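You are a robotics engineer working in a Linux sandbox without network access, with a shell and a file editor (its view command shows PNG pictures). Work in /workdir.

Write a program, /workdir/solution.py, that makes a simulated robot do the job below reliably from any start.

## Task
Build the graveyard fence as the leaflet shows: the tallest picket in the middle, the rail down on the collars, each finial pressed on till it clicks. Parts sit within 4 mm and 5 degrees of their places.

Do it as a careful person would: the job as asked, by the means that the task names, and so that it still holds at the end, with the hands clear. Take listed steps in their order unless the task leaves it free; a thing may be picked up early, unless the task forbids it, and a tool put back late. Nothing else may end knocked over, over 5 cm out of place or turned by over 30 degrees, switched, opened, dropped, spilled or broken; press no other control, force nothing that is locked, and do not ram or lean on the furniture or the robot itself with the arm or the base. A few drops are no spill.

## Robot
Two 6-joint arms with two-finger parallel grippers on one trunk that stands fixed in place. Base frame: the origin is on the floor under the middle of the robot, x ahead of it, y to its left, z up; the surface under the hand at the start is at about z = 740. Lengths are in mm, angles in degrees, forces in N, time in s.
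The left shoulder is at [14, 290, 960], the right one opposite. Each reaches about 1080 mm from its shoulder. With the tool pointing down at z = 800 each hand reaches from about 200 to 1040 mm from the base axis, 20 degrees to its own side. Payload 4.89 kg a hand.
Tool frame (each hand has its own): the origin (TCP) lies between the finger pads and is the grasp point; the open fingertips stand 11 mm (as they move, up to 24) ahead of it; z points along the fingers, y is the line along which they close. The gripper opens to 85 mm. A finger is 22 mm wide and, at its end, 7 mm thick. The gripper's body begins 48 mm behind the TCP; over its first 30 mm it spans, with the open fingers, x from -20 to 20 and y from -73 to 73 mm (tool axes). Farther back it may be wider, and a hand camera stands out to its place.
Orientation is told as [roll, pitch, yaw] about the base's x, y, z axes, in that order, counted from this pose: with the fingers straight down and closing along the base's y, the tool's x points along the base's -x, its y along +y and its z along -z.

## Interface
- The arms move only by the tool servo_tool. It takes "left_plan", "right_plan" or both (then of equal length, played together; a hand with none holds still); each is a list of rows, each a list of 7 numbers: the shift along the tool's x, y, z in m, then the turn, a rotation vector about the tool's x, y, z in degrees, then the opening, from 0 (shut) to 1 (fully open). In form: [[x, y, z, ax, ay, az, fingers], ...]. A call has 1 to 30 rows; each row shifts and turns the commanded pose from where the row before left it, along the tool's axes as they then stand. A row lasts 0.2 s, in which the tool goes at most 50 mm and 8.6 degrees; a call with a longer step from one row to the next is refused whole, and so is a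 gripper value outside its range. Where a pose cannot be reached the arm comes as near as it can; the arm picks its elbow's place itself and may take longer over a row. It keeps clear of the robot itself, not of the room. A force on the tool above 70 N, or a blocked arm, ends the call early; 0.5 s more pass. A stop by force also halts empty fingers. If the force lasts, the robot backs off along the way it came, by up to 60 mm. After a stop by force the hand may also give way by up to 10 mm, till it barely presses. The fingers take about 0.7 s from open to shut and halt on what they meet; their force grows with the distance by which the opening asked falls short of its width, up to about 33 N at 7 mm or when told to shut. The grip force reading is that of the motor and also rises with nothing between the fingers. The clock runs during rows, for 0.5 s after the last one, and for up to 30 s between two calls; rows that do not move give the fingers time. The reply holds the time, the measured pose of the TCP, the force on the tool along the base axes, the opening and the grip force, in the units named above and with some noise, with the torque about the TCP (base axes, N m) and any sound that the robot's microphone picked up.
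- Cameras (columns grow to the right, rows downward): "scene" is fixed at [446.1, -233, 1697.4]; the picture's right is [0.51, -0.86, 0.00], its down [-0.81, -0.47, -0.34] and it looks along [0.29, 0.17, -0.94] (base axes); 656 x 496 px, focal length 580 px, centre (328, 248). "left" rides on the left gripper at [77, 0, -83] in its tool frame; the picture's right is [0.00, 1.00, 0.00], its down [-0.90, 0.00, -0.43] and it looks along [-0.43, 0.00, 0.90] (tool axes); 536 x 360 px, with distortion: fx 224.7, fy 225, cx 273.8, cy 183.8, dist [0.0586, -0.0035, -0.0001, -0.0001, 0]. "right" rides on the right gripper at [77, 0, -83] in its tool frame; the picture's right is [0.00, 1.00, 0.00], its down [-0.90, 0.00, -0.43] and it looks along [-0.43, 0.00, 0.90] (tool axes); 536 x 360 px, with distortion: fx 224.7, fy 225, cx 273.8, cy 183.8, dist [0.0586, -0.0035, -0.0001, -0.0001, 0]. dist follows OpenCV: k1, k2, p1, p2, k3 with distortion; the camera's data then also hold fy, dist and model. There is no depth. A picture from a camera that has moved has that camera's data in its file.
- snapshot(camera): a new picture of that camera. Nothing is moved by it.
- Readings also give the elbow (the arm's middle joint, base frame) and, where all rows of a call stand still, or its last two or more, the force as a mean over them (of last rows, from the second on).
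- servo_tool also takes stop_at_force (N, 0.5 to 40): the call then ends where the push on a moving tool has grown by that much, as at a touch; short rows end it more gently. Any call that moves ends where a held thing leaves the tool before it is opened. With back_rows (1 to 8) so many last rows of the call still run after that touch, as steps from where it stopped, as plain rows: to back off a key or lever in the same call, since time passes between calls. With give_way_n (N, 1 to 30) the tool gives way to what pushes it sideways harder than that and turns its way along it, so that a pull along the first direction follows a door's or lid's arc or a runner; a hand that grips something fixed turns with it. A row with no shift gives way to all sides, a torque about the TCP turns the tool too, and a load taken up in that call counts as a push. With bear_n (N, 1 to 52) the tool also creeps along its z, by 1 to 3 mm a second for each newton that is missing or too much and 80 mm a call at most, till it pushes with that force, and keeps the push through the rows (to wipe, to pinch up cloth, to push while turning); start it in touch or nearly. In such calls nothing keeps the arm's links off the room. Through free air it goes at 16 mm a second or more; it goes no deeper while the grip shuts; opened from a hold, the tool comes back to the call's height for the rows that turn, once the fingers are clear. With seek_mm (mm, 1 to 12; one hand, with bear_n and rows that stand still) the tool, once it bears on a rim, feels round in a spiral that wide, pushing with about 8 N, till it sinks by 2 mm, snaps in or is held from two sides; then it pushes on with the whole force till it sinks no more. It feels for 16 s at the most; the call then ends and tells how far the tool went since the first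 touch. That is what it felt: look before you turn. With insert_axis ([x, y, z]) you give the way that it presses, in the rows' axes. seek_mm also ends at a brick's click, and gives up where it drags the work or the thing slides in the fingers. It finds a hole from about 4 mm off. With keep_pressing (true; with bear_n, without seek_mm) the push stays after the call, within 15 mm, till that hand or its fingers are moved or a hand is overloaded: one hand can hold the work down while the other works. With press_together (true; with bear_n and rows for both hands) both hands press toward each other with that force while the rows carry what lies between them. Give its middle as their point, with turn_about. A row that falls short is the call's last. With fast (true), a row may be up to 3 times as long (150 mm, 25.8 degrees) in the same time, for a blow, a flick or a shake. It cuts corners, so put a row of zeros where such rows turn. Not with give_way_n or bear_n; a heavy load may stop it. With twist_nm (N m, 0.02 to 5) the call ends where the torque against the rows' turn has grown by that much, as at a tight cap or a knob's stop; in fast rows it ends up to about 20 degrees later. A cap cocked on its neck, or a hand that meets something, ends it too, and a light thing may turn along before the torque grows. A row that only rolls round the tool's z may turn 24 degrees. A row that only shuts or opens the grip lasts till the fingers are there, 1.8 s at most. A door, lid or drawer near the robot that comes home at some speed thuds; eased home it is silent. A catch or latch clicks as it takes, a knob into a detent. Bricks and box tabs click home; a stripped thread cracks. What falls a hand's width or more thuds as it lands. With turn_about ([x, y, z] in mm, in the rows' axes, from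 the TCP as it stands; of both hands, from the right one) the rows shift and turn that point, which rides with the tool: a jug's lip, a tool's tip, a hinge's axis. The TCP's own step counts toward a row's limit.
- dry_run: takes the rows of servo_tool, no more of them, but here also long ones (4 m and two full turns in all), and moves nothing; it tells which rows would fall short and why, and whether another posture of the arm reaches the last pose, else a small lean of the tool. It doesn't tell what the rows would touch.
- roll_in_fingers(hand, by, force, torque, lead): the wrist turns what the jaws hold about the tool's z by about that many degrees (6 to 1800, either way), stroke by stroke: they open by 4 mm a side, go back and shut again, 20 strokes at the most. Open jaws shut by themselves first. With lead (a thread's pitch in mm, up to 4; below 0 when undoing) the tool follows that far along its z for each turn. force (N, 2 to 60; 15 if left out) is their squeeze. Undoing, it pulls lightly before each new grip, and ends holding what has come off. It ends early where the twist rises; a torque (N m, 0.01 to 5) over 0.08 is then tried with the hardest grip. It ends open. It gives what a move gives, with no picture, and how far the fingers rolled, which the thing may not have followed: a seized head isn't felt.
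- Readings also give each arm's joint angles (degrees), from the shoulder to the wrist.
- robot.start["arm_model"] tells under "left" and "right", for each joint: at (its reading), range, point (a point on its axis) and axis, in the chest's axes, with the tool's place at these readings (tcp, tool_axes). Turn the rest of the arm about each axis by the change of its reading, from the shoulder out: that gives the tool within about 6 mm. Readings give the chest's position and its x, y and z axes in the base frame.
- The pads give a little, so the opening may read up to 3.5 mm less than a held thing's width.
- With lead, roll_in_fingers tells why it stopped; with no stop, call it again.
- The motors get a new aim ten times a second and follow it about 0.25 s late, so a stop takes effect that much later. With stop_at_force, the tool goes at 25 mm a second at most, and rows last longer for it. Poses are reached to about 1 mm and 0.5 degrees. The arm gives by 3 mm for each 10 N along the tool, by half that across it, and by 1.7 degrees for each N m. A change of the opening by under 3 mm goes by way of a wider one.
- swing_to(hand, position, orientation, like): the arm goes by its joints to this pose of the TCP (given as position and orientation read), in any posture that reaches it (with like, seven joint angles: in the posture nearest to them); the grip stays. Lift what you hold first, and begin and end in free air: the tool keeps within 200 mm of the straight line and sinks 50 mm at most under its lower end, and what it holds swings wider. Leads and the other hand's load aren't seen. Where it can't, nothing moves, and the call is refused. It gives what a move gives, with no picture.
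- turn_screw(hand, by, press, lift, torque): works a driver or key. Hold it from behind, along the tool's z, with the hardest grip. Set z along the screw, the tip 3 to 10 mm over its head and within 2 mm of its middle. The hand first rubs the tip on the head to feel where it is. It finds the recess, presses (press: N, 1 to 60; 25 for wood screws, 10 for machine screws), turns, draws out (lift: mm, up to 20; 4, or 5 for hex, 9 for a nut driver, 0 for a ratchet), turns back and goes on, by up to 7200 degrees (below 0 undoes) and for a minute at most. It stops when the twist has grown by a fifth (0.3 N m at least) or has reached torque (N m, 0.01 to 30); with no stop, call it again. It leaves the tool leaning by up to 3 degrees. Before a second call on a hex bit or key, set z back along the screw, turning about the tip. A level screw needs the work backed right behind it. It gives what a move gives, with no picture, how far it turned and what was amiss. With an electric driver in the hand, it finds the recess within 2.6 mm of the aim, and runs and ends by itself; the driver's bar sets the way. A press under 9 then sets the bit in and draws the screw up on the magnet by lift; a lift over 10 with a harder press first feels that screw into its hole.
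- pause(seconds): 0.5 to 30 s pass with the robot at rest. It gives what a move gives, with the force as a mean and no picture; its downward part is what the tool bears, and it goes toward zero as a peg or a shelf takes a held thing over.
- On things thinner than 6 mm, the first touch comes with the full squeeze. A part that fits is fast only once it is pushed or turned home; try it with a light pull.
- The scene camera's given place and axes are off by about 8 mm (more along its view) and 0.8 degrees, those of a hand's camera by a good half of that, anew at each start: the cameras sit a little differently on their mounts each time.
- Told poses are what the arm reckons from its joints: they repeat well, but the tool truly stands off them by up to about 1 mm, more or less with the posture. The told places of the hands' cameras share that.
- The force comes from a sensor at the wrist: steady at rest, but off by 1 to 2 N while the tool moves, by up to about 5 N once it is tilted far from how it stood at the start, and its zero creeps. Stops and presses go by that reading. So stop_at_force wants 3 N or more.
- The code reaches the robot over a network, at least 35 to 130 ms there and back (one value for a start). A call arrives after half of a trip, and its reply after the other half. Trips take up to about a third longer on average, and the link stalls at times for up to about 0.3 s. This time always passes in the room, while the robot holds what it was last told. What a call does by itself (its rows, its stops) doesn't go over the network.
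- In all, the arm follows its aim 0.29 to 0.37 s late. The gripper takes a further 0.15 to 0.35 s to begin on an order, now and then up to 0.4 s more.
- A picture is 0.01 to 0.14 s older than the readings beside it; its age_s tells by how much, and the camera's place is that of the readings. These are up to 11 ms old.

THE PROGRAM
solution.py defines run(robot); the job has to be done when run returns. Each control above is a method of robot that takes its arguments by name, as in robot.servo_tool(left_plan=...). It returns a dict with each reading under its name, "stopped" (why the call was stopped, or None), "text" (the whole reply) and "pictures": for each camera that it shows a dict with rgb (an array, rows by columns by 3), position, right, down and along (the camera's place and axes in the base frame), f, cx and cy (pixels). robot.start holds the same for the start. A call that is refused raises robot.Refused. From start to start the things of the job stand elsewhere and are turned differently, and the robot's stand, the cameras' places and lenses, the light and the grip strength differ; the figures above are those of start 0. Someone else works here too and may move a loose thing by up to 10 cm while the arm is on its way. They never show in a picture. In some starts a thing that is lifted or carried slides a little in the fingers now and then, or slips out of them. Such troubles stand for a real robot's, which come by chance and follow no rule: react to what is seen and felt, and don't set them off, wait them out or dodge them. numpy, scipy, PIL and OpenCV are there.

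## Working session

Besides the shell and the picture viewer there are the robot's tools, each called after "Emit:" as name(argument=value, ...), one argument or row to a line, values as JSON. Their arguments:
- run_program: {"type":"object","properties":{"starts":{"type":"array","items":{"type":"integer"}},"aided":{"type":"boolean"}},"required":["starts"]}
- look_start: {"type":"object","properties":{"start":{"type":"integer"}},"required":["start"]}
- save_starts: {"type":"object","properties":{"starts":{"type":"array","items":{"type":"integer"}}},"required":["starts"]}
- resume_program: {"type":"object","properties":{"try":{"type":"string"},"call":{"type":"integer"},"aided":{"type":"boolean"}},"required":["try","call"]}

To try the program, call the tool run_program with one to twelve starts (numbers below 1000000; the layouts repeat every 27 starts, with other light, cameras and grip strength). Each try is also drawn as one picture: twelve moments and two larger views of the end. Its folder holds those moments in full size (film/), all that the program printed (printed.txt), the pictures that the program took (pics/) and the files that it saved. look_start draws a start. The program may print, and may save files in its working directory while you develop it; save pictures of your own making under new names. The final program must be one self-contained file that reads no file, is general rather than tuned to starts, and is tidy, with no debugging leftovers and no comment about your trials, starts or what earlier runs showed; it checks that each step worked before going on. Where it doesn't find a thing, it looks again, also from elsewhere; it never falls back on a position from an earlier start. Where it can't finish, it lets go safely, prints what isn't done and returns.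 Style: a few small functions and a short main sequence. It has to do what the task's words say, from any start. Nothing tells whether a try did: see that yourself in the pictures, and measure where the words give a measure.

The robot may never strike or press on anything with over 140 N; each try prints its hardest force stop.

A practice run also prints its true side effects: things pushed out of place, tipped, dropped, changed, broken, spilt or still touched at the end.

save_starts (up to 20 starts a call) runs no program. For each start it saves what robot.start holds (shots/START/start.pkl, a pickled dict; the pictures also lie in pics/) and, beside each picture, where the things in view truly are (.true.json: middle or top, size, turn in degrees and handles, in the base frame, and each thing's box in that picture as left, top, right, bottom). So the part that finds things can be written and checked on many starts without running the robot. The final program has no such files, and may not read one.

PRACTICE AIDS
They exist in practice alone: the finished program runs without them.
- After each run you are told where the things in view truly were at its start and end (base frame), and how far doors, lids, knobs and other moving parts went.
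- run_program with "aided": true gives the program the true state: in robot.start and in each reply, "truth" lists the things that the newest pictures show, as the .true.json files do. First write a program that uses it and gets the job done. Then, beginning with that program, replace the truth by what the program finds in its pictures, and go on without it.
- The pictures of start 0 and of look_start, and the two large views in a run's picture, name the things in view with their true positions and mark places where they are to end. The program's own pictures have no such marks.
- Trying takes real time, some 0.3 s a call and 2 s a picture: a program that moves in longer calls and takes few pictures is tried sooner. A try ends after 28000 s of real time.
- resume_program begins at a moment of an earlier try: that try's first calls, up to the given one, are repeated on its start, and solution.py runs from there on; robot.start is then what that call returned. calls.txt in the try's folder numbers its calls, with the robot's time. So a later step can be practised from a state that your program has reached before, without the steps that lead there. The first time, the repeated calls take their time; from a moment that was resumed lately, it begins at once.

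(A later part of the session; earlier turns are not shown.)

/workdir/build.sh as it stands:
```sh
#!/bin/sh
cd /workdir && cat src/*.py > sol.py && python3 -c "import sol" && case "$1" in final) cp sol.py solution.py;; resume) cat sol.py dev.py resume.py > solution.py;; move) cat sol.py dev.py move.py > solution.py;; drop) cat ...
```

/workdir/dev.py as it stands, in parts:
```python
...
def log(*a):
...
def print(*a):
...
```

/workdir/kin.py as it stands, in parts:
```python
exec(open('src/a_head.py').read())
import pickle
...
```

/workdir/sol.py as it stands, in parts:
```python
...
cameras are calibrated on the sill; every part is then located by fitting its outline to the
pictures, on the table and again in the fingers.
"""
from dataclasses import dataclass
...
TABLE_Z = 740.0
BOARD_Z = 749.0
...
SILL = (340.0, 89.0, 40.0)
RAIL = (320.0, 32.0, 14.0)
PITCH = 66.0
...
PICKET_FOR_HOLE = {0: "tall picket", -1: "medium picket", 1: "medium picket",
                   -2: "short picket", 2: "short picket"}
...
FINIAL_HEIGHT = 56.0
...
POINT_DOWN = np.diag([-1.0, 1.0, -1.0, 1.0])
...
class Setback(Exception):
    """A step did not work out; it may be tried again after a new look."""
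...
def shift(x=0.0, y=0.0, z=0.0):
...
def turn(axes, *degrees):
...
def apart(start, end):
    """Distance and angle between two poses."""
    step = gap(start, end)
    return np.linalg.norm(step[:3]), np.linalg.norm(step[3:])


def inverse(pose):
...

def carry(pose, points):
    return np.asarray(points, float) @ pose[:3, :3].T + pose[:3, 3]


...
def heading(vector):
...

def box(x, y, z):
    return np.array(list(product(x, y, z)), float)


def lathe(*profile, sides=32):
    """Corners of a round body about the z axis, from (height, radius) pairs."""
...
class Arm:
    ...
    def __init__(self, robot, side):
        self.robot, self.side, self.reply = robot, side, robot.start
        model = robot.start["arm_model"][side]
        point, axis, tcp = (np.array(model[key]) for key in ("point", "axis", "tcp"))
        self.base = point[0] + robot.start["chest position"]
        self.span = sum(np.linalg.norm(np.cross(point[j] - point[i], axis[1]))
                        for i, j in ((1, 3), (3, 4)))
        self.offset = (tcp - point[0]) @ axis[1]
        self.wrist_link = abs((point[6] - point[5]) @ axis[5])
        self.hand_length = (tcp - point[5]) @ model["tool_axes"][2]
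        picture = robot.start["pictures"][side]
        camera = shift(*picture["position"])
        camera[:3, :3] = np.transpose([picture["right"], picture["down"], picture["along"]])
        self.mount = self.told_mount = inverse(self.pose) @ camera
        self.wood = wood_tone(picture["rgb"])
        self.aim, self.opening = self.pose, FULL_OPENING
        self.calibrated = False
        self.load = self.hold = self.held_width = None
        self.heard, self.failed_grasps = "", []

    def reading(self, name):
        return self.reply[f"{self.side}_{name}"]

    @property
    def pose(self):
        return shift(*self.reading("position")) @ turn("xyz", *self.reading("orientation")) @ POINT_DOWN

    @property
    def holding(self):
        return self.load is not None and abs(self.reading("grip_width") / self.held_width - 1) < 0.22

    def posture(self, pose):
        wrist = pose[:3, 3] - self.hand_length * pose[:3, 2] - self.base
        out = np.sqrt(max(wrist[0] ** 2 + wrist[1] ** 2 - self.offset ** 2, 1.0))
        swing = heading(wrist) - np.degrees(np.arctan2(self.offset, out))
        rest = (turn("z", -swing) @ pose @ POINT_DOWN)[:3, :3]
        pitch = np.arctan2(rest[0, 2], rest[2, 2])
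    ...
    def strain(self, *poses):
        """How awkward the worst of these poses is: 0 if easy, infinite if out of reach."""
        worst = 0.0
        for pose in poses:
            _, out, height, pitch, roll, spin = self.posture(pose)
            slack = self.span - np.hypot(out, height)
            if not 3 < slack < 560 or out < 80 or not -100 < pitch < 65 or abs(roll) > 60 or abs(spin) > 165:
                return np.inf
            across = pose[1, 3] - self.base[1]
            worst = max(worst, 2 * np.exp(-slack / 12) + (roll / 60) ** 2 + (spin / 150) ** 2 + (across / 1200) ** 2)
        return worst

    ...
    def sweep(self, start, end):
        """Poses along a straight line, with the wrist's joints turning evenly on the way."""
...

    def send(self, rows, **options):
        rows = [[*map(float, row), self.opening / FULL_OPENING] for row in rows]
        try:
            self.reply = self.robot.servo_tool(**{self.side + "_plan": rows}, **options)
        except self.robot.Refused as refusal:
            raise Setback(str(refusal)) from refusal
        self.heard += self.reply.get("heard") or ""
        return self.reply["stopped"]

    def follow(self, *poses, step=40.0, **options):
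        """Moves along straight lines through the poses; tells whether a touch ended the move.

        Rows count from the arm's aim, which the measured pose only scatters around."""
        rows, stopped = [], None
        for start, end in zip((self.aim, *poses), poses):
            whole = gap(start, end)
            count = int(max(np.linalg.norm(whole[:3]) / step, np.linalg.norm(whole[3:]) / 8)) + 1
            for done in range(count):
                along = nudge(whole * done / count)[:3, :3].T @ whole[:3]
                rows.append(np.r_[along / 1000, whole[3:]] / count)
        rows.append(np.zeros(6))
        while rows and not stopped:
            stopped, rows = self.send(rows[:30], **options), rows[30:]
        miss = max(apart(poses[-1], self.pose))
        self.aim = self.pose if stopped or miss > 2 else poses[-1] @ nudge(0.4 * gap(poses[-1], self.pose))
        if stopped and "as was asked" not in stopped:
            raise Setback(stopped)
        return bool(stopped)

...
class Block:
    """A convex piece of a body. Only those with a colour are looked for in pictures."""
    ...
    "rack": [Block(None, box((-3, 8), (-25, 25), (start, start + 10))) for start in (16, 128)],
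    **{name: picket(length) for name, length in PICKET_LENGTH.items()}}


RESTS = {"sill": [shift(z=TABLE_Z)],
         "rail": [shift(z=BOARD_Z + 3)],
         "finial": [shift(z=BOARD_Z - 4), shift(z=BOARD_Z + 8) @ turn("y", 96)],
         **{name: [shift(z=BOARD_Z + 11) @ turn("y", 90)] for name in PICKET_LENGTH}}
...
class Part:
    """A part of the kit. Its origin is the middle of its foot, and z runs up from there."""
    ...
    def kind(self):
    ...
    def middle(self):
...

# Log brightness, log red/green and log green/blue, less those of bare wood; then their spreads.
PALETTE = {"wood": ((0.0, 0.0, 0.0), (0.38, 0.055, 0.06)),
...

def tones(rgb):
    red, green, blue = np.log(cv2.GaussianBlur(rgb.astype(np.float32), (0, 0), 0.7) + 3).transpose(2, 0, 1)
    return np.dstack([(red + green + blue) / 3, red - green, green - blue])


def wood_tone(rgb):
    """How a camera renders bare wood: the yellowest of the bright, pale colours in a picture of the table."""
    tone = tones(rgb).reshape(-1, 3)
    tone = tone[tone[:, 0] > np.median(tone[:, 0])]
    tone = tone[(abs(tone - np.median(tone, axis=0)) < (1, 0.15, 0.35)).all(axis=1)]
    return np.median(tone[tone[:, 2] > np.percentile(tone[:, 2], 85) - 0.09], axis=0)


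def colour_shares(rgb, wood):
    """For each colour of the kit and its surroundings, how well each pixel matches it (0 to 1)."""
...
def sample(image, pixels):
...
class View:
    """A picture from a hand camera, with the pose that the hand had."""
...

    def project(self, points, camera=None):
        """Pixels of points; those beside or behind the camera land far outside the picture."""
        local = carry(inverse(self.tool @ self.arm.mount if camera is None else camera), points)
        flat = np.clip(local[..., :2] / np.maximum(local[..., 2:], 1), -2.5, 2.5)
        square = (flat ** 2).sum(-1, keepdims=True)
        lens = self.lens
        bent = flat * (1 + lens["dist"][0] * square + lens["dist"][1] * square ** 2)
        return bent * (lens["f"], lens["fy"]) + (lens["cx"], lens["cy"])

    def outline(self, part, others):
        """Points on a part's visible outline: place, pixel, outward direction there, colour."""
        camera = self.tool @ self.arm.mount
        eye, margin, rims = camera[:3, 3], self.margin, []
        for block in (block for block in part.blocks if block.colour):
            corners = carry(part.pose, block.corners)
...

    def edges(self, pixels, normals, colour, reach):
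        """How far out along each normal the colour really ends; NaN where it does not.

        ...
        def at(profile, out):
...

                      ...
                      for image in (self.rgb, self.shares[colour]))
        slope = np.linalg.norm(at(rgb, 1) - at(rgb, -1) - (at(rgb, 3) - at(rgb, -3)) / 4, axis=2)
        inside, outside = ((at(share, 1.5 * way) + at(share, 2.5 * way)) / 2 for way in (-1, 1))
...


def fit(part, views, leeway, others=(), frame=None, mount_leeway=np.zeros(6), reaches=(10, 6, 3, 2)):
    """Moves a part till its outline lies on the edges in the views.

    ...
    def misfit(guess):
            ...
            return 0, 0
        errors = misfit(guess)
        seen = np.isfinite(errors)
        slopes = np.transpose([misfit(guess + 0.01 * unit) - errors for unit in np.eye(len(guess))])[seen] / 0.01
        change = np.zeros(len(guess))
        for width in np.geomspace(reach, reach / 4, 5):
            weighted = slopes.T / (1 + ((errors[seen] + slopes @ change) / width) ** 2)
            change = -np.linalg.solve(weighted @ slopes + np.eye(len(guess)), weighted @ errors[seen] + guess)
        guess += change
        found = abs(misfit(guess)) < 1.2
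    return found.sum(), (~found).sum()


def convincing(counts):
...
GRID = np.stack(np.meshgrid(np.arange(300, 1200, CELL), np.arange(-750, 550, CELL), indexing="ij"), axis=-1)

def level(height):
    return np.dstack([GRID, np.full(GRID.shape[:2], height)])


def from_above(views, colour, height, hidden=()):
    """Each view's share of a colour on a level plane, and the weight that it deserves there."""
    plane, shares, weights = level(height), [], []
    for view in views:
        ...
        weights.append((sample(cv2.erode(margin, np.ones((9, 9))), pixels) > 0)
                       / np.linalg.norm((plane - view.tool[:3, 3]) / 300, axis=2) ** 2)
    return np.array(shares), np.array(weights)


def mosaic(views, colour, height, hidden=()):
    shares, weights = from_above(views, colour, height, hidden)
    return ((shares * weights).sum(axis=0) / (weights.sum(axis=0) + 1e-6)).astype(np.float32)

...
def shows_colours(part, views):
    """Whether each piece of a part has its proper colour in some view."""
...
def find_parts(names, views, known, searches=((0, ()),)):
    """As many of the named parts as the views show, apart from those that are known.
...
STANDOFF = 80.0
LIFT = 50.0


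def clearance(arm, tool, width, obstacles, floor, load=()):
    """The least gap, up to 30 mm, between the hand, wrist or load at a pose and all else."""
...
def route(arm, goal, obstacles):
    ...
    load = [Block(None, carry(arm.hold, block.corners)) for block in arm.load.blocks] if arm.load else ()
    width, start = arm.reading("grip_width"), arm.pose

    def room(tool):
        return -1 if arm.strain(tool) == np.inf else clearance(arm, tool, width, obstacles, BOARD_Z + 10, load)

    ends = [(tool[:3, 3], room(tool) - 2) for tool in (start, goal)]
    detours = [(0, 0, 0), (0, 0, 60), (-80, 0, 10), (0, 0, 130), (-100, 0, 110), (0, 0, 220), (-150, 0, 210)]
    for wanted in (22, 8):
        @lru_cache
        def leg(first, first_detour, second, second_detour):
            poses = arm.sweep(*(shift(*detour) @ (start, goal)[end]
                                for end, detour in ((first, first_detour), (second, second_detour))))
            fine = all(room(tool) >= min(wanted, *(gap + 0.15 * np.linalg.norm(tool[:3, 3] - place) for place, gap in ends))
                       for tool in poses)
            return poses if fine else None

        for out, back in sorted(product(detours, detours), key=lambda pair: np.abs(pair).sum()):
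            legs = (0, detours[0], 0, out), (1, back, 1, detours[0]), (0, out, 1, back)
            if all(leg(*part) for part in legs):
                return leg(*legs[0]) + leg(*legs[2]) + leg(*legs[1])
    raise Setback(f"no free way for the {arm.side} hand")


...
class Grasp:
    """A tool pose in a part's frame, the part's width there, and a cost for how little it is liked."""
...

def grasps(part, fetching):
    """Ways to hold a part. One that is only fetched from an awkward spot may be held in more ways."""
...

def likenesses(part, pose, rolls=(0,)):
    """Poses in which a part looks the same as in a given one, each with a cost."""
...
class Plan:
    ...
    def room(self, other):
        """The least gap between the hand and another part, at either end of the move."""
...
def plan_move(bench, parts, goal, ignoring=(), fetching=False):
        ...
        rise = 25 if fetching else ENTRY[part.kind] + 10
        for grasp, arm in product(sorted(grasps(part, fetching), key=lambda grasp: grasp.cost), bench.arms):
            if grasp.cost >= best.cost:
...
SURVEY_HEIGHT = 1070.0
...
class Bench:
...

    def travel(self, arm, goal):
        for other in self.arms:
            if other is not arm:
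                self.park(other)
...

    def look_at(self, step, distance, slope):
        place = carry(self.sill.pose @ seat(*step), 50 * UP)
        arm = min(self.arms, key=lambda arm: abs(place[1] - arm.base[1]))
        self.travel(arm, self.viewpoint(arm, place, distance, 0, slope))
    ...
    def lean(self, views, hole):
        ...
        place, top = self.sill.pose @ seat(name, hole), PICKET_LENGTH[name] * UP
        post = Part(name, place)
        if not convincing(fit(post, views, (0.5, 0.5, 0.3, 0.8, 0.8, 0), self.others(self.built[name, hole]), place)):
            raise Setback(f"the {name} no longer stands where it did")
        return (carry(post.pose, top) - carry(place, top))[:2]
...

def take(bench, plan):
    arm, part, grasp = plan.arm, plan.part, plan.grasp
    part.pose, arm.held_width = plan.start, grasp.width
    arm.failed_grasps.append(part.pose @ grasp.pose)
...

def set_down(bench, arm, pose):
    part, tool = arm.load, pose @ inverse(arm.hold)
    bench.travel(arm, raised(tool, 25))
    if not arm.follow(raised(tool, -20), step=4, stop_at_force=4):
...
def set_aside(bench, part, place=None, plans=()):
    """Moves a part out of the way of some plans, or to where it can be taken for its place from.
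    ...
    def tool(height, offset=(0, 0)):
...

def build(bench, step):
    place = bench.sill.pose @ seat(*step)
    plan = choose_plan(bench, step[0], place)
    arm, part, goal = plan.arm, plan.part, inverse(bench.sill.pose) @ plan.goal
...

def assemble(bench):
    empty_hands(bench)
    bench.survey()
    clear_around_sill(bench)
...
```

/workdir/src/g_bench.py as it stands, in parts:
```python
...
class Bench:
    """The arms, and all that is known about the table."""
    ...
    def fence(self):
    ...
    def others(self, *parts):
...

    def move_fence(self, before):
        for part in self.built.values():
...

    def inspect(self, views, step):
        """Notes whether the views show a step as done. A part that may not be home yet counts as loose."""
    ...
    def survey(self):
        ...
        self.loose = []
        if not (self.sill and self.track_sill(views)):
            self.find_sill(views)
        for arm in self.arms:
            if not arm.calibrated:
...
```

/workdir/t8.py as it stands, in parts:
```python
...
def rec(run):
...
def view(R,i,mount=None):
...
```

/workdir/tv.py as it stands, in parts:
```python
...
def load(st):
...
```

```bash
cd /workdir && cat > t31.py <<'E'
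"""margin of the sill's true alignment over the neighbouring ones"""
from t8 import *
import sys,re,glob
st={}
def rate(V,P,pose):
    s=Part('sill',pose); h,m=fit(s,V,(2,2,.7,.1,.1,.7),P[1:],reaches=(8,4,2,2)); return h-m
for run in sys.argv[1:]:
    R=rec(run); L=open(f'runs/{run}/log.txt').read(); out=[]
    for ids in re.findall(r'fit sill \[([\d, ]+)\]',L):
        ids=list(map(int,ids.split(',')))
        if len(ids)==4 and not R[ids[0]]['load']: continue
        V=[view(R,i) for i in ids]
        for v,i in zip(V,ids): v.shares=colour_shares(v.rgb,R[i]['wood'])
        P=V[-1].parts; r=[rate(V,P,P[0].pose@shift(x)) for x in (0,-66,66)]
        out.append('%s%d:%d/%d'%(V[0].load[0].kind[0] if V[0].load else 'S',len(ids),r[0]-r[1],r[0]-r[2]))
    print(run,*out)
E
timeout 560 python3 t31.py 021_start202 021_start253 021_start252 021_start243 021_start59 017_start20 022_start231
```

```text
021_start202 p1:82/75 p2:155/165 p1:68/77 p2:112/148 p1:101/96 p2:174/125 p1:66/55 p2:147/140 p1:54/86 p2:131/169 r1:57/67 r2:115/129 f1:131/127 f2:225/225 f1:121/108 f2:224/180 f1:44/106 f2:82/187 f1:122/105 f2:189/182 f1:91/104 f2:156/170
021_start253 p1:68/86 p2:143/143 p1:93/68 p2:138/149 p1:97/72 p2:217/112 p1:52/51 p2:134/126 p1:93/94 p2:214/135 r1:87/55 r2:172/109 f1:61/88 f2:111/175 f1:89/56 f2:162/99 f1:120/140 f2:191/253 f1:123/71 f2:191/118 f1:123/124 f2:199/201
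021_start252 p1:90/63 p2:172/145 p1:76/125 p2:131/165 p1:116/105 p2:203/167 p1:68/62 p2:145/133 p1:53/91 p2:128/173 r1:61/84 r2:114/166 f1:35/84 f2:101/172 f1:111/132 f2:195/185 f1:71/130 f2:101/185 f1:149/146 f2:215/232 f1:109/98 f2:164/136
021_start243 p1:59/75 p2:125/157 p1:53/66 p2:84/85 p1:145/76 p2:232/132 p1:66/30 p2:130/76 p1:50/95 p2:124/156 r1:59/38 r2:132/79 f1:32/85 f2:49/165 f1:83/34 f2:159/55 f1:38/88 f2:60/150 f1:128/112 f2:208/176 S7:529/668 S7:670/735 f1:0/0 f2:0/0
021_start59 p1:67/110 p2:82/151 p1:64/78 p2:106/147 p1:74/84 p2:131/101 p1:68/64 p2:142/140 p1:40/49 p2:88/122 r1:65/73 r2:109/141 S7:581/555 f1:108/112 f2:128/189 f1:123/118 f2:201/182 f1:110/89 f2:208/210 f1:31/64 f2:31/72 f1:15/36 f2:15/36
017_start20 p1:96/63 p2:171/117 p1:113/112 p2:169/169 p1:77/98 p2:123/119 p1:119/77 p2:190/150 p1:56/87 p2:120/153 r1:72/32 r2:126/76 f1:52/94 f2:96/163 f1:113/115 f2:204/168 f1:60/120 f2:109/165 f1:110/119 f2:228/190 f1:91/100 f2:139/158
022_start231 p1:-65/67 p2:-129/114 p1:-71/45 p2:-106/91 p1:-76/43 p2:-141/37 p1:-62/40 p2:-103/80 p1:-42/57 p2:-98/109 S7:-576/442 p1:-47/46 S7:-647/347 p1:-45/46 S7:-559/467 p1:-35/55 p2:-84/103 S7:-602/386 p1:-49/46 S7:-710/386 p1:-32/54 p2:-90/106 S7:-570/431 p1:-32/61 p2:-100/102 S7:-634/357 p1:-37/53 p2:-105/104 S7:-599/441 p1:-38/59 p2:-97/99
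```

```bash
cd /workdir && python3 - <<'E'
s=open('src/g_bench.py').read()
old=s[s.index("    def move_fence(self, before):"):s.index("    def inspect(self, views, step):")]
new='''    def move_fence(self, pose):
        for part in self.fence[::-1]:
            part.pose = pose @ inverse(self.sill.pose) @ part.pose

    def track_sill(self, views):
        """Brings the place of the fence up to date; tells whether the sill is still about there.

        Since its holes repeat, it must not fit better one hole further along."""
        trials = [Part("sill", self.sill.pose @ shift(along)) for along in (0, -PITCH, PITCH)]
        counts = [fit(trial, views, (2, 2, 0.7, 0.1, 0.1, 0.7), self.others(self.sill), reaches=(8, 4, 2, 2))
                  for trial in trials]
        merits = [hits - misses for hits, misses in counts]
        if not convincing(counts[0]) or merits[0] < max(merits) - 10:
            return False
        self.move_fence(trials[0].pose)
        return True

    def find_sill(self, views):
        for arm in reversed(self.arms):
            for sill in find_parts(["sill"], [view for view in views if view.arm is arm], ()):
                self.sill = self.sill or Part("sill", turn("z", 90))
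                yaw = heading(sill.pose[:, 0] * np.sign(sill.pose[:, 0] @ self.sill.pose[:, 0]))
                return self.move_fence(shift(*sill.pose[:2, 3], TABLE_Z) @ turn("z", yaw))
        raise Setback("the sill is not in sight")

'''
open('src/g_bench.py','w').write(s.replace(old,new))
E
./build.sh; cat > t32.py <<'E'
"""re-survey with a displaced belief about the sill"""
from t8 import *
import sys,re,glob
rng=np.random.default_rng(1)
for f in sorted(glob.glob('runs/021*/rec.pkl')+glob.glob('runs/017*/rec.pkl')+glob.glob('runs/012*[138]/rec.pkl')):
    run=f.split('/')[1]; L=open(f'runs/{run}/log.txt').read(); S=[list(map(int,x.split(','))) for x in re.findall(r'fit sill \[([\d, ]+)\]',L)]
    S=[s for s in S if len(s)==7][:3]
    if not S or run=='017_start59': continue
    R=rec(run); out=[]
    for ids in S:
        V=[view(R,i) for i in ids]; arms={v.arm.side:v.arm for v in V}
        for v,i in zip(V,ids): v.shares=colour_shares(v.rgb,R[i]['wood']); v.arm=arms[v.arm.side]
        for k in range(2):
            P=[Part(*p) for p in R[ids[0]]['parts']]; b=Bench.__new__(Bench); b.arms=[arms['left'],arms['right']]
            b.sill=P[0]; true=P[0].pose; b.built={j:p for j,p in enumerate(P[1:]) if p.middle[2]>815}; b.loose=[]
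            b.move_fence(true@shift(*((rng.choice([-1,1])*rng.uniform(50,80),0) if k else rng.uniform(-60,60,2))))
            try:
                t=b.track_sill(V) or b.find_sill(V)
                out.append('%d%s:%.1f/%.1f'%(len(b.built),'T' if t else 'F',*apart(true,b.sill.pose)))
            except Setback as e: out.append('%d:LOST'%len(b.built))
    print(run,*out)
E
timeout 560 python3 t32.py
```

```text
012_start28 0F:1.1/0.1 0F:1.1/0.1 3T:11.4/0.0 3F:1.4/0.4 5T:1.0/0.1 5F:2.1/0.3
012_start31 4T:14.7/3.6 4F:0.9/0.3 5F:3.3/0.4 5F:3.3/0.4 7F:2.7/0.3 7F:2.7/0.3
012_start33 2F:1.2/0.2 2F:1.2/0.2 5T:24.9/0.2 5F:0.4/0.2
012_start38 1F:1.7/0.1 1F:1.7/0.1 2F:1.8/0.1 2F:1.8/0.1 5F:1.7/0.1 5F:1.7/0.1
012_start41 4F:2.1/0.3 4F:2.1/0.3 4F:0.6/0.3 4F:0.6/0.3 4F:0.8/0.1 4F:0.8/0.1
012_start43 1F:0.4/0.1 1F:0.4/0.1 10F:0.8/0.2 10F:0.8/0.2
017_start36 5F:1.0/0.2 5F:1.0/0.2 9F:1.1/0.1 9F:1.1/0.1
021_start243 10F:1.7/0.0 10F:1.7/0.0 10F:0.6/0.1 10F:0.6/0.1
021_start249 7T:49.1/0.2 7F:1.4/0.1 10F:1.8/0.3 10F:1.8/0.3
021_start59 6F:1.9/0.2 6F:1.9/0.2
```

```bash
cd /workdir && python3 - <<'E'
s=open('src/g_bench.py').read()
old=s[s.index("    def find_sill(self, views):"):s.index("    def inspect(self, views, step):")]
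new='''    def find_sill(self, views):
        """Looks for the sill all over the table, and keeps its ends the way round they were."""
        for arm in reversed(self.arms):
            for sill in find_parts(["sill"], [view for view in views if view.arm is arm], ()):
                self.sill = self.sill or Part("sill", turn("z", 90))
                yaw = heading(sill.pose[:, 0] * np.sign(sill.pose[:, 0] @ self.sill.pose[:, 0]))
                self.move_fence(shift(*sill.pose[:2, 3], TABLE_Z) @ turn("z", yaw))
                self.track_sill(views)
                return
        if not (self.sill and self.track_sill(views)):
            raise Setback("the sill is not in sight")

'''
s=s.replace(old,new).replace('''        if not (self.sill and self.track_sill(views)):
            self.find_sill(views)
''','''        self.find_sill(views)
''')
open('src/g_bench.py','w').write(s)
E
./build.sh; sed -i "s/t=b.track_sill(V) or b.find_sill(V)/t=b.find_sill(V)/; s/for k in range(2):/for k in range(1,2):/" t32.py; timeout 560 python3 t32.py
```

```text
012_start28 0F:0.8/0.1 3F:0.7/0.4 5F:1.3/0.4
012_start31 4F:1.2/0.3 5F:0.9/0.3 7F:0.8/0.2
012_start33 2F:1.3/0.2 5F:0.3/0.3
012_start38 1F:1.1/0.1 2F:0.6/0.2 5F:1.3/0.1
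012_start41 4F:1.9/0.3 4F:0.4/0.3 4F:0.5/0.1
012_start43 1F:0.6/0.1 10F:1.3/0.2
017_start36 5F:1.0/0.3 9F:1.1/0.1
021_start243 10F:1.7/0.0 10F:0.3/0.0
021_start249 7F:1.3/0.2 10F:1.2/0.2
021_start59 6F:0.9/0.2
```

```bash
cd /workdir && cp -r src src_022 && awk 'length>110 {print FILENAME":"FNR": "length": "$0}' src/*.py; python3 -m pyflakes sol.py 2>&1 | head; python3 - <<'E'
import re,ast
s=open('/workdir/sol.py').read(); t=ast.parse(s)
names=[n.name for n in ast.walk(t) if isinstance(n,(ast.FunctionDef,ast.ClassDef))]+[x.id for n in t.body if isinstance(n,ast.Assign) for x in n.targets if isinstance(x,ast.Name)]+[a.name for n in t.body if isinstance(n,(ast.Import,ast.ImportFrom)) for a in n.names]
print([n for n in names if len(re.findall(r'\b'+n+r'\b',s))<2])
print(sorted([(n.end_lineno-n.lineno+1,n.name) for n in ast.walk(t) if isinstance(n,ast.FunctionDef)])[-14:])
E
```

```text
src/b_arm.py:66: 112:         angles = np.degrees([pitch, -np.arcsin(np.clip(rest[1, 2], -1, 1)), np.arctan2(rest[1, 0], rest[1, 1])])
src/b_arm.py:67: 118:         return np.r_[swing, out - self.wrist_link * np.cos(pitch), wrist[2] + self.wrist_link * np.sin(pitch), angles]
src/b_arm.py:85: 117:             worst = max(worst, 2 * np.exp(-slack / 12) + (roll / 60) ** 2 + (spin / 150) ** 2 + (across / 1200) ** 2)
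src/c_parts.py:43: 111:              *(Block("dark", lathe((38.4, 8), (38.5, 8)) + (hole * PITCH, 0, 0)) for hole in PICKET_FOR_HOLE)],
src/d_see.py:42: 111:     return cv2.remap(image, pixels.astype(np.float32), None, cv2.INTER_LINEAR, borderMode=cv2.BORDER_REPLICATE)
src/d_see.py:85: 122:             points, ahead = (np.transpose([np.interp(m, run, c) for c in corners[ring].T]) for m in (marks, marks + 0.01))
src/d_see.py:125: 114:         offset = steps[7 + best] + np.clip(0.25 * (after - before) / (2 * top - before - after + 1e-6), -0.5, 0.5)
src/d_see.py:157: 113:         slopes = np.transpose([misfit(guess + 0.01 * unit) - errors for unit in np.eye(len(guess))])[seen] / 0.01
src/e_find.py:75: 112:     if not (convincing((hits, misses)) and TABLE_Z - 20 < bottom < BOARD_Z + 45 and shows_colours(part, views)):
src/f_plan.py:29: 111:         return -1 if arm.strain(tool) == np.inf else clearance(arm, tool, width, obstacles, BOARD_Z + 10, load)
src/f_plan.py:38: 124:             fine = all(room(tool) >= min(wanted, *(gap + 0.15 * np.linalg.norm(tool[:3, 3] - place) for place, gap in ends))
src/g_bench.py:3: 121: SURVEY_SPOTS = {"left": [(520, 230), (760, 200), (540, 0)], "right": [(760, -60), (760, -350), (520, -420), (500, -130)]}
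src/g_bench.py:56: 119:                 self.travel(arm, shift(*(spot + offset), SURVEY_HEIGHT) @ turn("y", -5 * (spot[0] > 700)) @ POINT_DOWN)
src/g_bench.py:78: 111:         hits, misses = fit(self.sill, views, (10, 10, 0.7, 0.1, 0.1, 3), mount_leeway=(5, 5, 8, 0.7, 0.7, 0.7),
src/g_bench.py:118: 119:             hits, misses = fit(part, views, (1, 1, 4, 2, 2, 0.5), self.others(was_built), part.pose, reaches=(6, 3, 2))
src/g_bench.py:151: 118:         if not convincing(fit(post, views, (0.5, 0.5, 0.3, 0.8, 0.8, 0), self.others(self.built[name, hole]), place)):
src/h_act.py:11: 111:         if not (convincing(counts) and shows_colours(part, views)) or np.linalg.norm(part.middle - before) > 8:
src/h_act.py:205: 115:     for part in [part for part in bench.loose if part.name == "finial" and part.middle[2] < TABLE_Z + 2 * SILL[2]]:
python3.13: No module named pyflakes
['numpy']
[(18, 'choose_plan'), (18, 'survey'), (19, '__init__'), (19, 'build'), (19, 'easiest'), (19, 'follow'), (21, 'edges'), (22, 'grasps'), (24, 'resting_places'), (24, 'route'), (24, 'sightings'), (29, 'install'), (33, 'outline'), (36, 'fit')]
```

```bash
cd /workdir && cp sol.py sol_old.py && python3 - <<'E'
def edit(name, *pairs):
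    s=open('src/'+name).read()
    for a,b in pairs:
        assert s.count(a)==1,(name,a)
        s=s.replace(a,b)
    open('src/'+name,'w').write(s)

edit('a_head.py',
('''pictures, on the table and again in the fingers.
''','''pictures, on the table and again in the fingers. When a check fails, the table is surveyed anew
and the work goes on from what is seen.
'''),
('''def carry(pose, points):
''','''def carry(pose, points):
    """Points given in a pose's frame, as seen from outside it."""
'''),
('''def box(x, y, z):
''','''def length_of(vectors):
    return np.linalg.norm(vectors, axis=-1)


def unit(vectors):
    return vectors / (length_of(vectors)[..., None] + 1e-12)


def box(x, y, z):
    """Every combination of the given coordinates."""
'''),
('return np.linalg.norm(step[:3]), np.linalg.norm(step[3:])','return length_of(step[:3]), length_of(step[3:])'))

edit('b_arm.py',
('''        self.span = sum(np.linalg.norm(np.cross(point[j] - point[i], axis[1]))
                        for i, j in ((1, 3), (3, 4)))
''','''        self.span = length_of(np.cross(point[[3, 4]] - point[[1, 3]], axis[1])).sum()
'''),
('''        angles = np.degrees([pitch, -np.arcsin(np.clip(rest[1, 2], -1, 1)), np.arctan2(rest[1, 0], rest[1, 1])])
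        return np.r_[swing, out - self.wrist_link * np.cos(pitch), wrist[2] + self.wrist_link * np.sin(pitch), angles]
''','''        roll, spin = -np.arcsin(np.clip(rest[1, 2], -1, 1)), np.arctan2(rest[1, 0], rest[1, 1])
        place = out - self.wrist_link * np.cos(pitch), wrist[2] + self.wrist_link * np.sin(pitch)
        return np.r_[swing, place, np.degrees([pitch, roll, spin])]
'''),
('''            across = pose[1, 3] - self.base[1]
            worst = max(worst, 2 * np.exp(-slack / 12) + (roll / 60) ** 2 + (spin / 150) ** 2 + (across / 1200) ** 2)
''','''            twist = (roll / 60) ** 2 + (spin / 150) ** 2
            worst = max(worst, 2 * np.exp(-slack / 12) + twist + ((pose[1, 3] - self.base[1]) / 1200) ** 2)
'''),
('max(np.linalg.norm(whole[:3]) / step, np.linalg.norm(whole[3:]) / 8)','max(length_of(whole[:3]) / step, length_of(whole[3:]) / 8)'),
('''    def send(self, rows, **options):
''','''    def send(self, rows, **options):
        """Plays rows at the present opening; returns why the arm stopped, if it did."""
'''))

edit('c_parts.py',
('''             *(Block("dark", lathe((38.4, 8), (38.5, 8)) + (hole * PITCH, 0, 0)) for hole in PICKET_FOR_HOLE)],
''','''             *(Block("dark", lathe((38.4, 8), (38.5, 8)) + (hole * PITCH, 0, 0))
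               for hole in PICKET_FOR_HOLE)],
'''),
('''PICKET_LENGTH.items()}}


RESTS''','''PICKET_LENGTH.items()}}

# The ways in which each part usually stands or lies on the table.
RESTS'''))

s=open('src/d_see.py').read()
old=s[s.index('    def outline(self, part, others):'):s.index('    def edges(self')]
new='''    def unhidden(self, points, beside, own, bodies):
        """Which points of a block's silhouette are neither covered nor set against their own colour."""
        eye, keep = self.camera[:3, 3], np.ones(len(points), bool)
        for body in bodies:
            back = inverse(body.pose)
            origin = carry(back, eye)
            for block in body.blocks:
                if block.solid and keep.any() and (body, block) != own:
                    alike = block.colour == own[1].colour
                    entry = block.entry(origin, carry(back, (beside if alike else points)[keep]) - origin)
                    keep[keep] = entry > (1e9 if alike else 0.99)
        return keep

    def outline(self, part, others):
        """For each coloured block of a part: visible outline points, their pixels, normals and colour."""
        margin, rims = self.margin, []
        for block in (block for block in part.blocks if block.colour):
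            points, ahead, outward = silhouette(carry(part.pose, block.corners), self.camera)
            pixels = self.project(points)
            normals = unit(self.project(ahead) - pixels)[:, ::-1] * (1, -1)
            normals *= np.sign((normals * (self.project(points + 0.1 * outward) - pixels)).sum(1))[:, None]
            beside = points + outward * length_of(points - self.camera[:3, 3])[:, None] * 2.5 / self.lens["f"]
            keep = sample(margin, pixels[None])[0] > 4
            keep[keep] = self.unhidden(points[keep], beside[keep], (part, block), {part, *others, *self.load})
            if keep.any():
                rims.append((points[keep], pixels[keep], normals[keep], block.colour))
        return rims

'''
edit('d_see.py',(old,new),
('''    return cv2.remap(image, pixels.astype(np.float32), None, cv2.INTER_LINEAR, borderMode=cv2.BORDER_REPLICATE)

''','''    return cv2.remap(image, np.float32(pixels), None, cv2.INTER_LINEAR, borderMode=cv2.BORDER_REPLICATE)


def silhouette(corners, camera):
    """Points around a convex block as a camera sees it, points just after them, and outward directions."""
    local = carry(inverse(camera), corners)
    flat = local[:, :2] / np.maximum(local[:, 2:], 5)
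    ring = cv2.convexHull(np.float32(flat), returnPoints=False)[:, 0]
    ring = corners[np.r_[ring, ring[0]]]
    run = np.r_[0, np.cumsum(length_of(np.diff(ring, axis=0)))]
    marks = np.arange(1, run[-1], 5 if len(corners) == 8 else 2)
    points, ahead = (np.transpose([np.interp(marks + on, run, axis) for axis in ring.T]) for on in (0, 0.01))
    outward = unit(np.cross(ahead - points, points - camera[:3, 3]))
    return points, ahead, outward * np.sign((outward * (points - corners.mean(0))).sum(1))[:, None]

'''),
('''    @property
    def margin(self):''','''    @property
    def camera(self):
        return self.tool @ self.arm.mount

    @property
    def margin(self):'''),
('def project(self, points, camera=None):','def project(self, points):'),
('inverse(self.tool @ self.arm.mount if camera is None else camera)','inverse(self.camera)'),
('np.linalg.norm(at(rgb, 1) - at(rgb, -1) - (at(rgb, 3) - at(rgb, -3)) / 4, axis=2)','length_of(at(rgb, 1) - at(rgb, -1) - (at(rgb, 3) - at(rgb, -3)) / 4)'),
('''        offset = steps[7 + best] + np.clip(0.25 * (after - before) / (2 * top - before - after + 1e-6), -0.5, 0.5)
        return np.where(merit[rows, best] > 1, offset, np.nan)
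''','''        fine = np.clip(0.25 * (after - before) / (2 * top - before - after + 1e-6), -0.5, 0.5)
        return np.where(merit[rows, best] > 1, steps[7 + best] + fine, np.nan)
'''),
('''        errors = misfit(guess)
        seen = np.isfinite(errors)
        slopes = np.transpose([misfit(guess + 0.01 * unit) - errors for unit in np.eye(len(guess))])[seen] / 0.01
        change = np.zeros(len(guess))
        for width in np.geomspace(reach, reach / 4, 5):
            weighted = slopes.T / (1 + ((errors[seen] + slopes @ change) / width) ** 2)
            change = -np.linalg.solve(weighted @ slopes + np.eye(len(guess)), weighted @ errors[seen] + guess)
        guess += change
''','''        guess = improve(guess, misfit, reach)
'''),
('''def fit(part, views''','''def improve(guess, misfit, reach):
    """One least-squares step that discounts outliers and keeps the guess near zero."""
    errors, ones = misfit(guess), np.eye(len(guess))
    seen = np.isfinite(errors)
    slopes = np.transpose([misfit(guess + 0.01 * one) - errors for one in ones])[seen] / 0.01
    change = np.zeros(len(guess))
    for width in np.geomspace(reach, reach / 4, 5):
        weighted = slopes.T / (1 + ((errors[seen] + slopes @ change) / width) ** 2)
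        change = -np.linalg.solve(weighted @ slopes + ones, weighted @ errors[seen] + guess)
    return guess + change


def fit(part, views'''),
('''def tones(rgb):
''','''def tones(rgb):
    """Log brightness, log red/green and log green/blue of each pixel."""
'''),
('# Log brightness, log red/green and log green/blue, less those of bare wood; then their spreads.','# The tones of each colour, less those of bare wood; then their spreads.'),
('    """How a camera renders bare wood: the yellowest of the bright, pale colours in a picture of the table."""','    """How a camera renders bare wood: the yellowest of the bright, pale tones in a view of the table."""'))

edit('e_find.py',
('''def level(height):
    return np.dstack([GRID, np.full(GRID.shape[:2], height)])


''',''),
('plane, shares, weights = level(height), [], []','plane, shares, weights = np.dstack([GRID, np.full(GRID.shape[:2], height)]), [], []'),
('/ np.linalg.norm((plane - view.tool[:3, 3]) / 300, axis=2) ** 2)','/ length_of((plane - view.tool[:3, 3]) / 300) ** 2)'),
('''def mosaic(views, colour, height, hidden=()):
''','''def mosaic(views, colour, height, hidden=()):
    """A map of the table that shows where a colour is found at some height."""
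'''),
('''    if not (convincing((hits, misses)) and TABLE_Z - 20 < bottom < BOARD_Z + 45 and shows_colours(part, views)):
''','''    resting = TABLE_Z - 20 < bottom < BOARD_Z + 45
    if not (resting and convincing((hits, misses)) and shows_colours(part, views)):
'''))

s=open('src/f_plan.py').read()
old=s[s.index('def grasps(part, fetching):'):s.index('def likenesses(')]
new='''def rail_grasps(fetching):
    """From above, across the rail, with the camera looking along it."""
    rolls = (0, -12, 12, -24, 24) if fetching else (0,)
    for out, roll, ahead in product((112, 128, 145, 75, 30), rolls, (18, 21)):
        cost = (out / 150 if fetching else abs(out - 112) / 12) + abs(roll) / 8 + (ahead - 18) / 2
        place = shift(-out, 0, RAIL[2] / 2) @ turn("yx", -4, roll)
        yield Grasp(cost, place @ POINT_DOWN @ shift(z=-ahead), RAIL[1])


def round_grasps(width, heights, leans, aheads):
    """Across a round part, with the hand leaning off its axis. The first values are liked best."""
    for height, lean, ahead in product(heights, leans, aheads):
        cost = 0.05 * abs(height - heights[0]) + 0.025 * abs(lean - leans[0]) + 0.25 * (ahead - aheads[0])
        yield Grasp(cost, shift(z=height) @ turn("y", -lean) @ POINT_DOWN @ shift(z=-ahead), width)


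def lengthwise_grasps(finial):
    """On the foot and the tip of a lying finial that has no room at its sides."""
    tilt = np.degrees(np.arccos(finial.pose[2, 2]))
    plumb = shift(z=FINIAL_HEIGHT / 2) @ turn("y", -tilt) @ POINT_DOWN
    for side, skew, aside, ahead in product((-90, 90), (0, -8, 8), (0, 2, 4, 6), np.arange(5, 14, 1.5)):
        pose = plumb @ turn("ZY", side + skew, -16) @ shift(aside, 0, -ahead)
        yield Grasp(1.2 * aside + abs(skew) / 16 + ahead / 2, pose, FINIAL_HEIGHT)


def grasps(part, fetching):
    """Ways to hold a part, best first. One that is only fetched from a bad spot may be held in more ways."""
    heights, leans = ((132, 35, 152), (90, 110, 130)) if fetching else ((), ())
    if part.kind == "rail":
        ways = [*rail_grasps(fetching)]
    elif part.kind == "picket":
        ways = [*round_grasps(16, (72, 82, 58, *heights), (50, 43, 58, 66, 74, *leans), (15, 18, 20.5))]
    else:
        ways = [*round_grasps(25, (19,), (25, 12, 38, 0, 50, 62, 75, *leans), (18, 20.5))]
        ways += lengthwise_grasps(part) if fetching and not part.upright else []
    return sorted(ways, key=lambda grasp: grasp.cost)


'''
old2=s[s.index('    def room(tool):'):s.index('    raise Setback(f"no free way')]
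new2='''    def room(tool):
        if arm.strain(tool) == np.inf:
            return -1
        return clearance(arm, tool, width, obstacles, BOARD_Z + 10, load)

    @lru_cache
    def leg(first, second, wanted):
        """The sweep between two waypoints, if it has the room wanted. Near a tight end, less will do."""
        poses = arm.sweep(*(shift(*detour) @ ends[end] for end, detour in (first, second)))
        needs = (min(wanted, *(spares + 0.15 * length_of(tool[:3, 3] - ends[:, :3, 3]))) for tool in poses)
        return poses if all(room(tool) >= need for tool, need in zip(poses, needs)) else None

    spares = np.array([room(tool) - 2 for tool in ends])
    detours = sorted(product(DETOURS, DETOURS), key=lambda pair: np.abs(pair).sum())
    for wanted, (out, back) in product((22, 8), detours):
        leave, arrive = ((0, DETOURS[0]), (0, out), wanted), ((1, back), (1, DETOURS[0]), wanted)
        cross = (0, out), (1, back), wanted
        if leg(*leave) and leg(*arrive) and leg(*cross):
            return leg(*leave) + leg(*cross) + leg(*arrive)
'''
edit('f_plan.py',(old,new),(old2,new2),
('width, start = arm.reading("grip_width"), arm.pose','width, ends = arm.reading("grip_width"), np.array([arm.pose, goal])'),
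('''LIFT = 50.0
''','''LIFT = 50.0
DETOURS = [(0, 0, 0), (0, 0, 60), (-80, 0, 10), (0, 0, 130), (-100, 0, 110), (0, 0, 220), (-150, 0, 210)]
'''),
('product(sorted(grasps(part, fetching), key=lambda grasp: grasp.cost), bench.arms)','product(grasps(part, fetching), bench.arms)'))

edit('g_bench.py',
('''SURVEY_SPOTS = {"left": [(520, 230), (760, 200), (540, 0)], "right": [(760, -60), (760, -350), (520, -420), (500, -130)]}
''','''SURVEY_SPOTS = {"left": [(520, 230), (760, 200), (540, 0)],
                "right": [(760, -60), (760, -350), (520, -420), (500, -130)]}
'''),
('''                self.travel(arm, shift(*(spot + offset), SURVEY_HEIGHT) @ turn("y", -5 * (spot[0] > 700)) @ POINT_DOWN)
''','''                lean = turn("y", -5 if spot[0] > 700 else 0)
                self.travel(arm, shift(*(spot + offset), SURVEY_HEIGHT) @ lean @ POINT_DOWN)
'''),
('''        hits, misses = fit(self.sill, views, (10, 10, 0.7, 0.1, 0.1, 3), mount_leeway=(5, 5, 8, 0.7, 0.7, 0.7),
                           reaches=(24, 16, 10, 6, 3, 2, 2))
''','''        hits, misses = fit(self.sill, views, (10, 10, 0.7, 0.1, 0.1, 3),
                           mount_leeway=(5, 5, 8, 0.7, 0.7, 0.7), reaches=(24, 16, 10, 6, 3, 2, 2))
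'''),
('''            hits, misses = fit(part, views, (1, 1, 4, 2, 2, 0.5), self.others(was_built), part.pose, reaches=(6, 3, 2))
''','''            hits, misses = fit(part, views, (1, 1, 4, 2, 2, 0.5), self.others(was_built), part.pose,
                               reaches=(6, 3, 2))
'''),
('''        post = Part(name, place)
        if not convincing(fit(post, views, (0.5, 0.5, 0.3, 0.8, 0.8, 0), self.others(self.built[name, hole]), place)):
''','''        post, others = Part(name, place), self.others(self.built[name, hole])
        if not convincing(fit(post, views, (0.5, 0.5, 0.3, 0.8, 0.8, 0), others, place)):
'''),
('''    def travel(self, arm, goal):
''','''    def travel(self, arm, goal):
        """Takes one hand to a pose, with the other arm out of its way."""
'''),
('''    def look_at(self, step, distance, slope):
''','''    def look_at(self, step, distance, slope):
        """A view of a step's place, by the nearer hand."""
'''))

edit('h_act.py',
('or np.linalg.norm(part.middle - before) > 8:','or length_of(part.middle - before) > 8:'),
('''    for part in [part for part in bench.loose if part.name == "finial" and part.middle[2] < TABLE_Z + 2 * SILL[2]]:
        along, across, _ = carry(inverse(bench.sill.pose), part.middle)
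        if abs(along) < SILL[0] / 2 + 70 and across * bench.sill.pose[0, 1] > (-70 if part.upright else -110):
            set_aside(bench, part)
''','''    for part in [part for part in bench.loose if part.name == "finial"]:
        along, across, height = carry(inverse(bench.sill.pose), part.middle)
        shut_in = across * bench.sill.pose[0, 1] > (-70 if part.upright else -110)
        if shut_in and abs(along) < SILL[0] / 2 + 70 and height < 2 * SILL[2]:
            set_aside(bench, part)
'''),
('''def take(bench, plan):
''','''def take(bench, plan):
    """Goes to a part, makes sure that it is still there, and grips it."""
'''),
('''def set_down(bench, arm, pose):
''','''def set_down(bench, arm, pose):
    """Lowers the load at a place till it is borne, and lets go."""
'''),
('''def build(bench, step):
''','''def build(bench, step):
    """Does one step of the leaflet and checks it. A part that is halfway home is finished there."""
'''),
('''def assemble(bench):
''','''def assemble(bench):
    """Takes stock, then does the steps that are still missing, in their order."""
'''))
E
./build.sh; awk 'length>110 {print FILENAME":"FNR": "length": "$0}' src/*.py; wc -l sol.py; grep -n "level(\|\.project(.*camera" src/*.py dev.py t8.py tv.py
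cat > t33.py <<'E'
"""old and new code give the same fits"""
import pickle,numpy as np,sol,sol_old
R=pickle.load(open('runs/021_start202/rec.pkl','rb'))
class FA:
    def reading(s,n): return s.w
for i in (16,18,19,41,43,44,46,48,49,50,65):
    out=[]
    for m in sol_old,sol:
        d=R[i]; a=FA(); a.mount,a.pose,a.w,a.wood,a.load=d['mount'],d['T'],d['w'],d['wood'],None
        if d['load']: a.load=m.Part(d['load'][0],np.eye(4)); a.hold=d['load'][1]
        v=m.View(a,d['pic']); P=[m.Part(*p) for p in d['parts']]; o=[]
        for p in P[:4]+v.load: o+=[*m.fit(p,[v],(3,3,3,2,2,2),[q for q in P if q is not p]),*p.pose[:3,3]]
        out.append(o)
    print(i,np.abs(np.subtract(*out)).max())
E
python3 t33.py; timeout 400 python3 t13.py 0 5 17 2>&1 | tail -5
```

```text
1270 sol.py
16 0.0
18 0.0
19 0.0
41 0.0
43 0.0
44 0.0
46 0.0
48 0.0
49 0.0
50 0.0
65 0.0
0 tL0.7L58 mR3.1L66 mL0.9L58 sR4.3L66 sL0.5L58 rR5.0L4 fR0.6L25 fR0.8L25 fR1.0L25 fR0.7L25 fR0.6L25 <The fence is built.> rows 1024 21s
5 fR7.0L96 down[529, -120] tL0.6L58 mL0.6L58 mR1.3L58 sL0.2L50 sR1.2L58 rL1.2L4 fL0.6L25 fR0.6L25 fL0.7L25 fR0.6L25 fR2.3L62 <The fence is built.> rows 1233 14s
17 fR0.6L12 down[570, -84] tL0.6L58 mR0.8L58 mL0.6L58 sL0.5L50 sL0.4L58 rR1.4L4 fL0.6L25 fR0.6L25 fR0.7L25 fR0.6L25 fR0.9L12 <The fence is built.> rows 1107 12s
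```

```bash
cd /workdir && ./build.sh move
```

```text
(no output)
```

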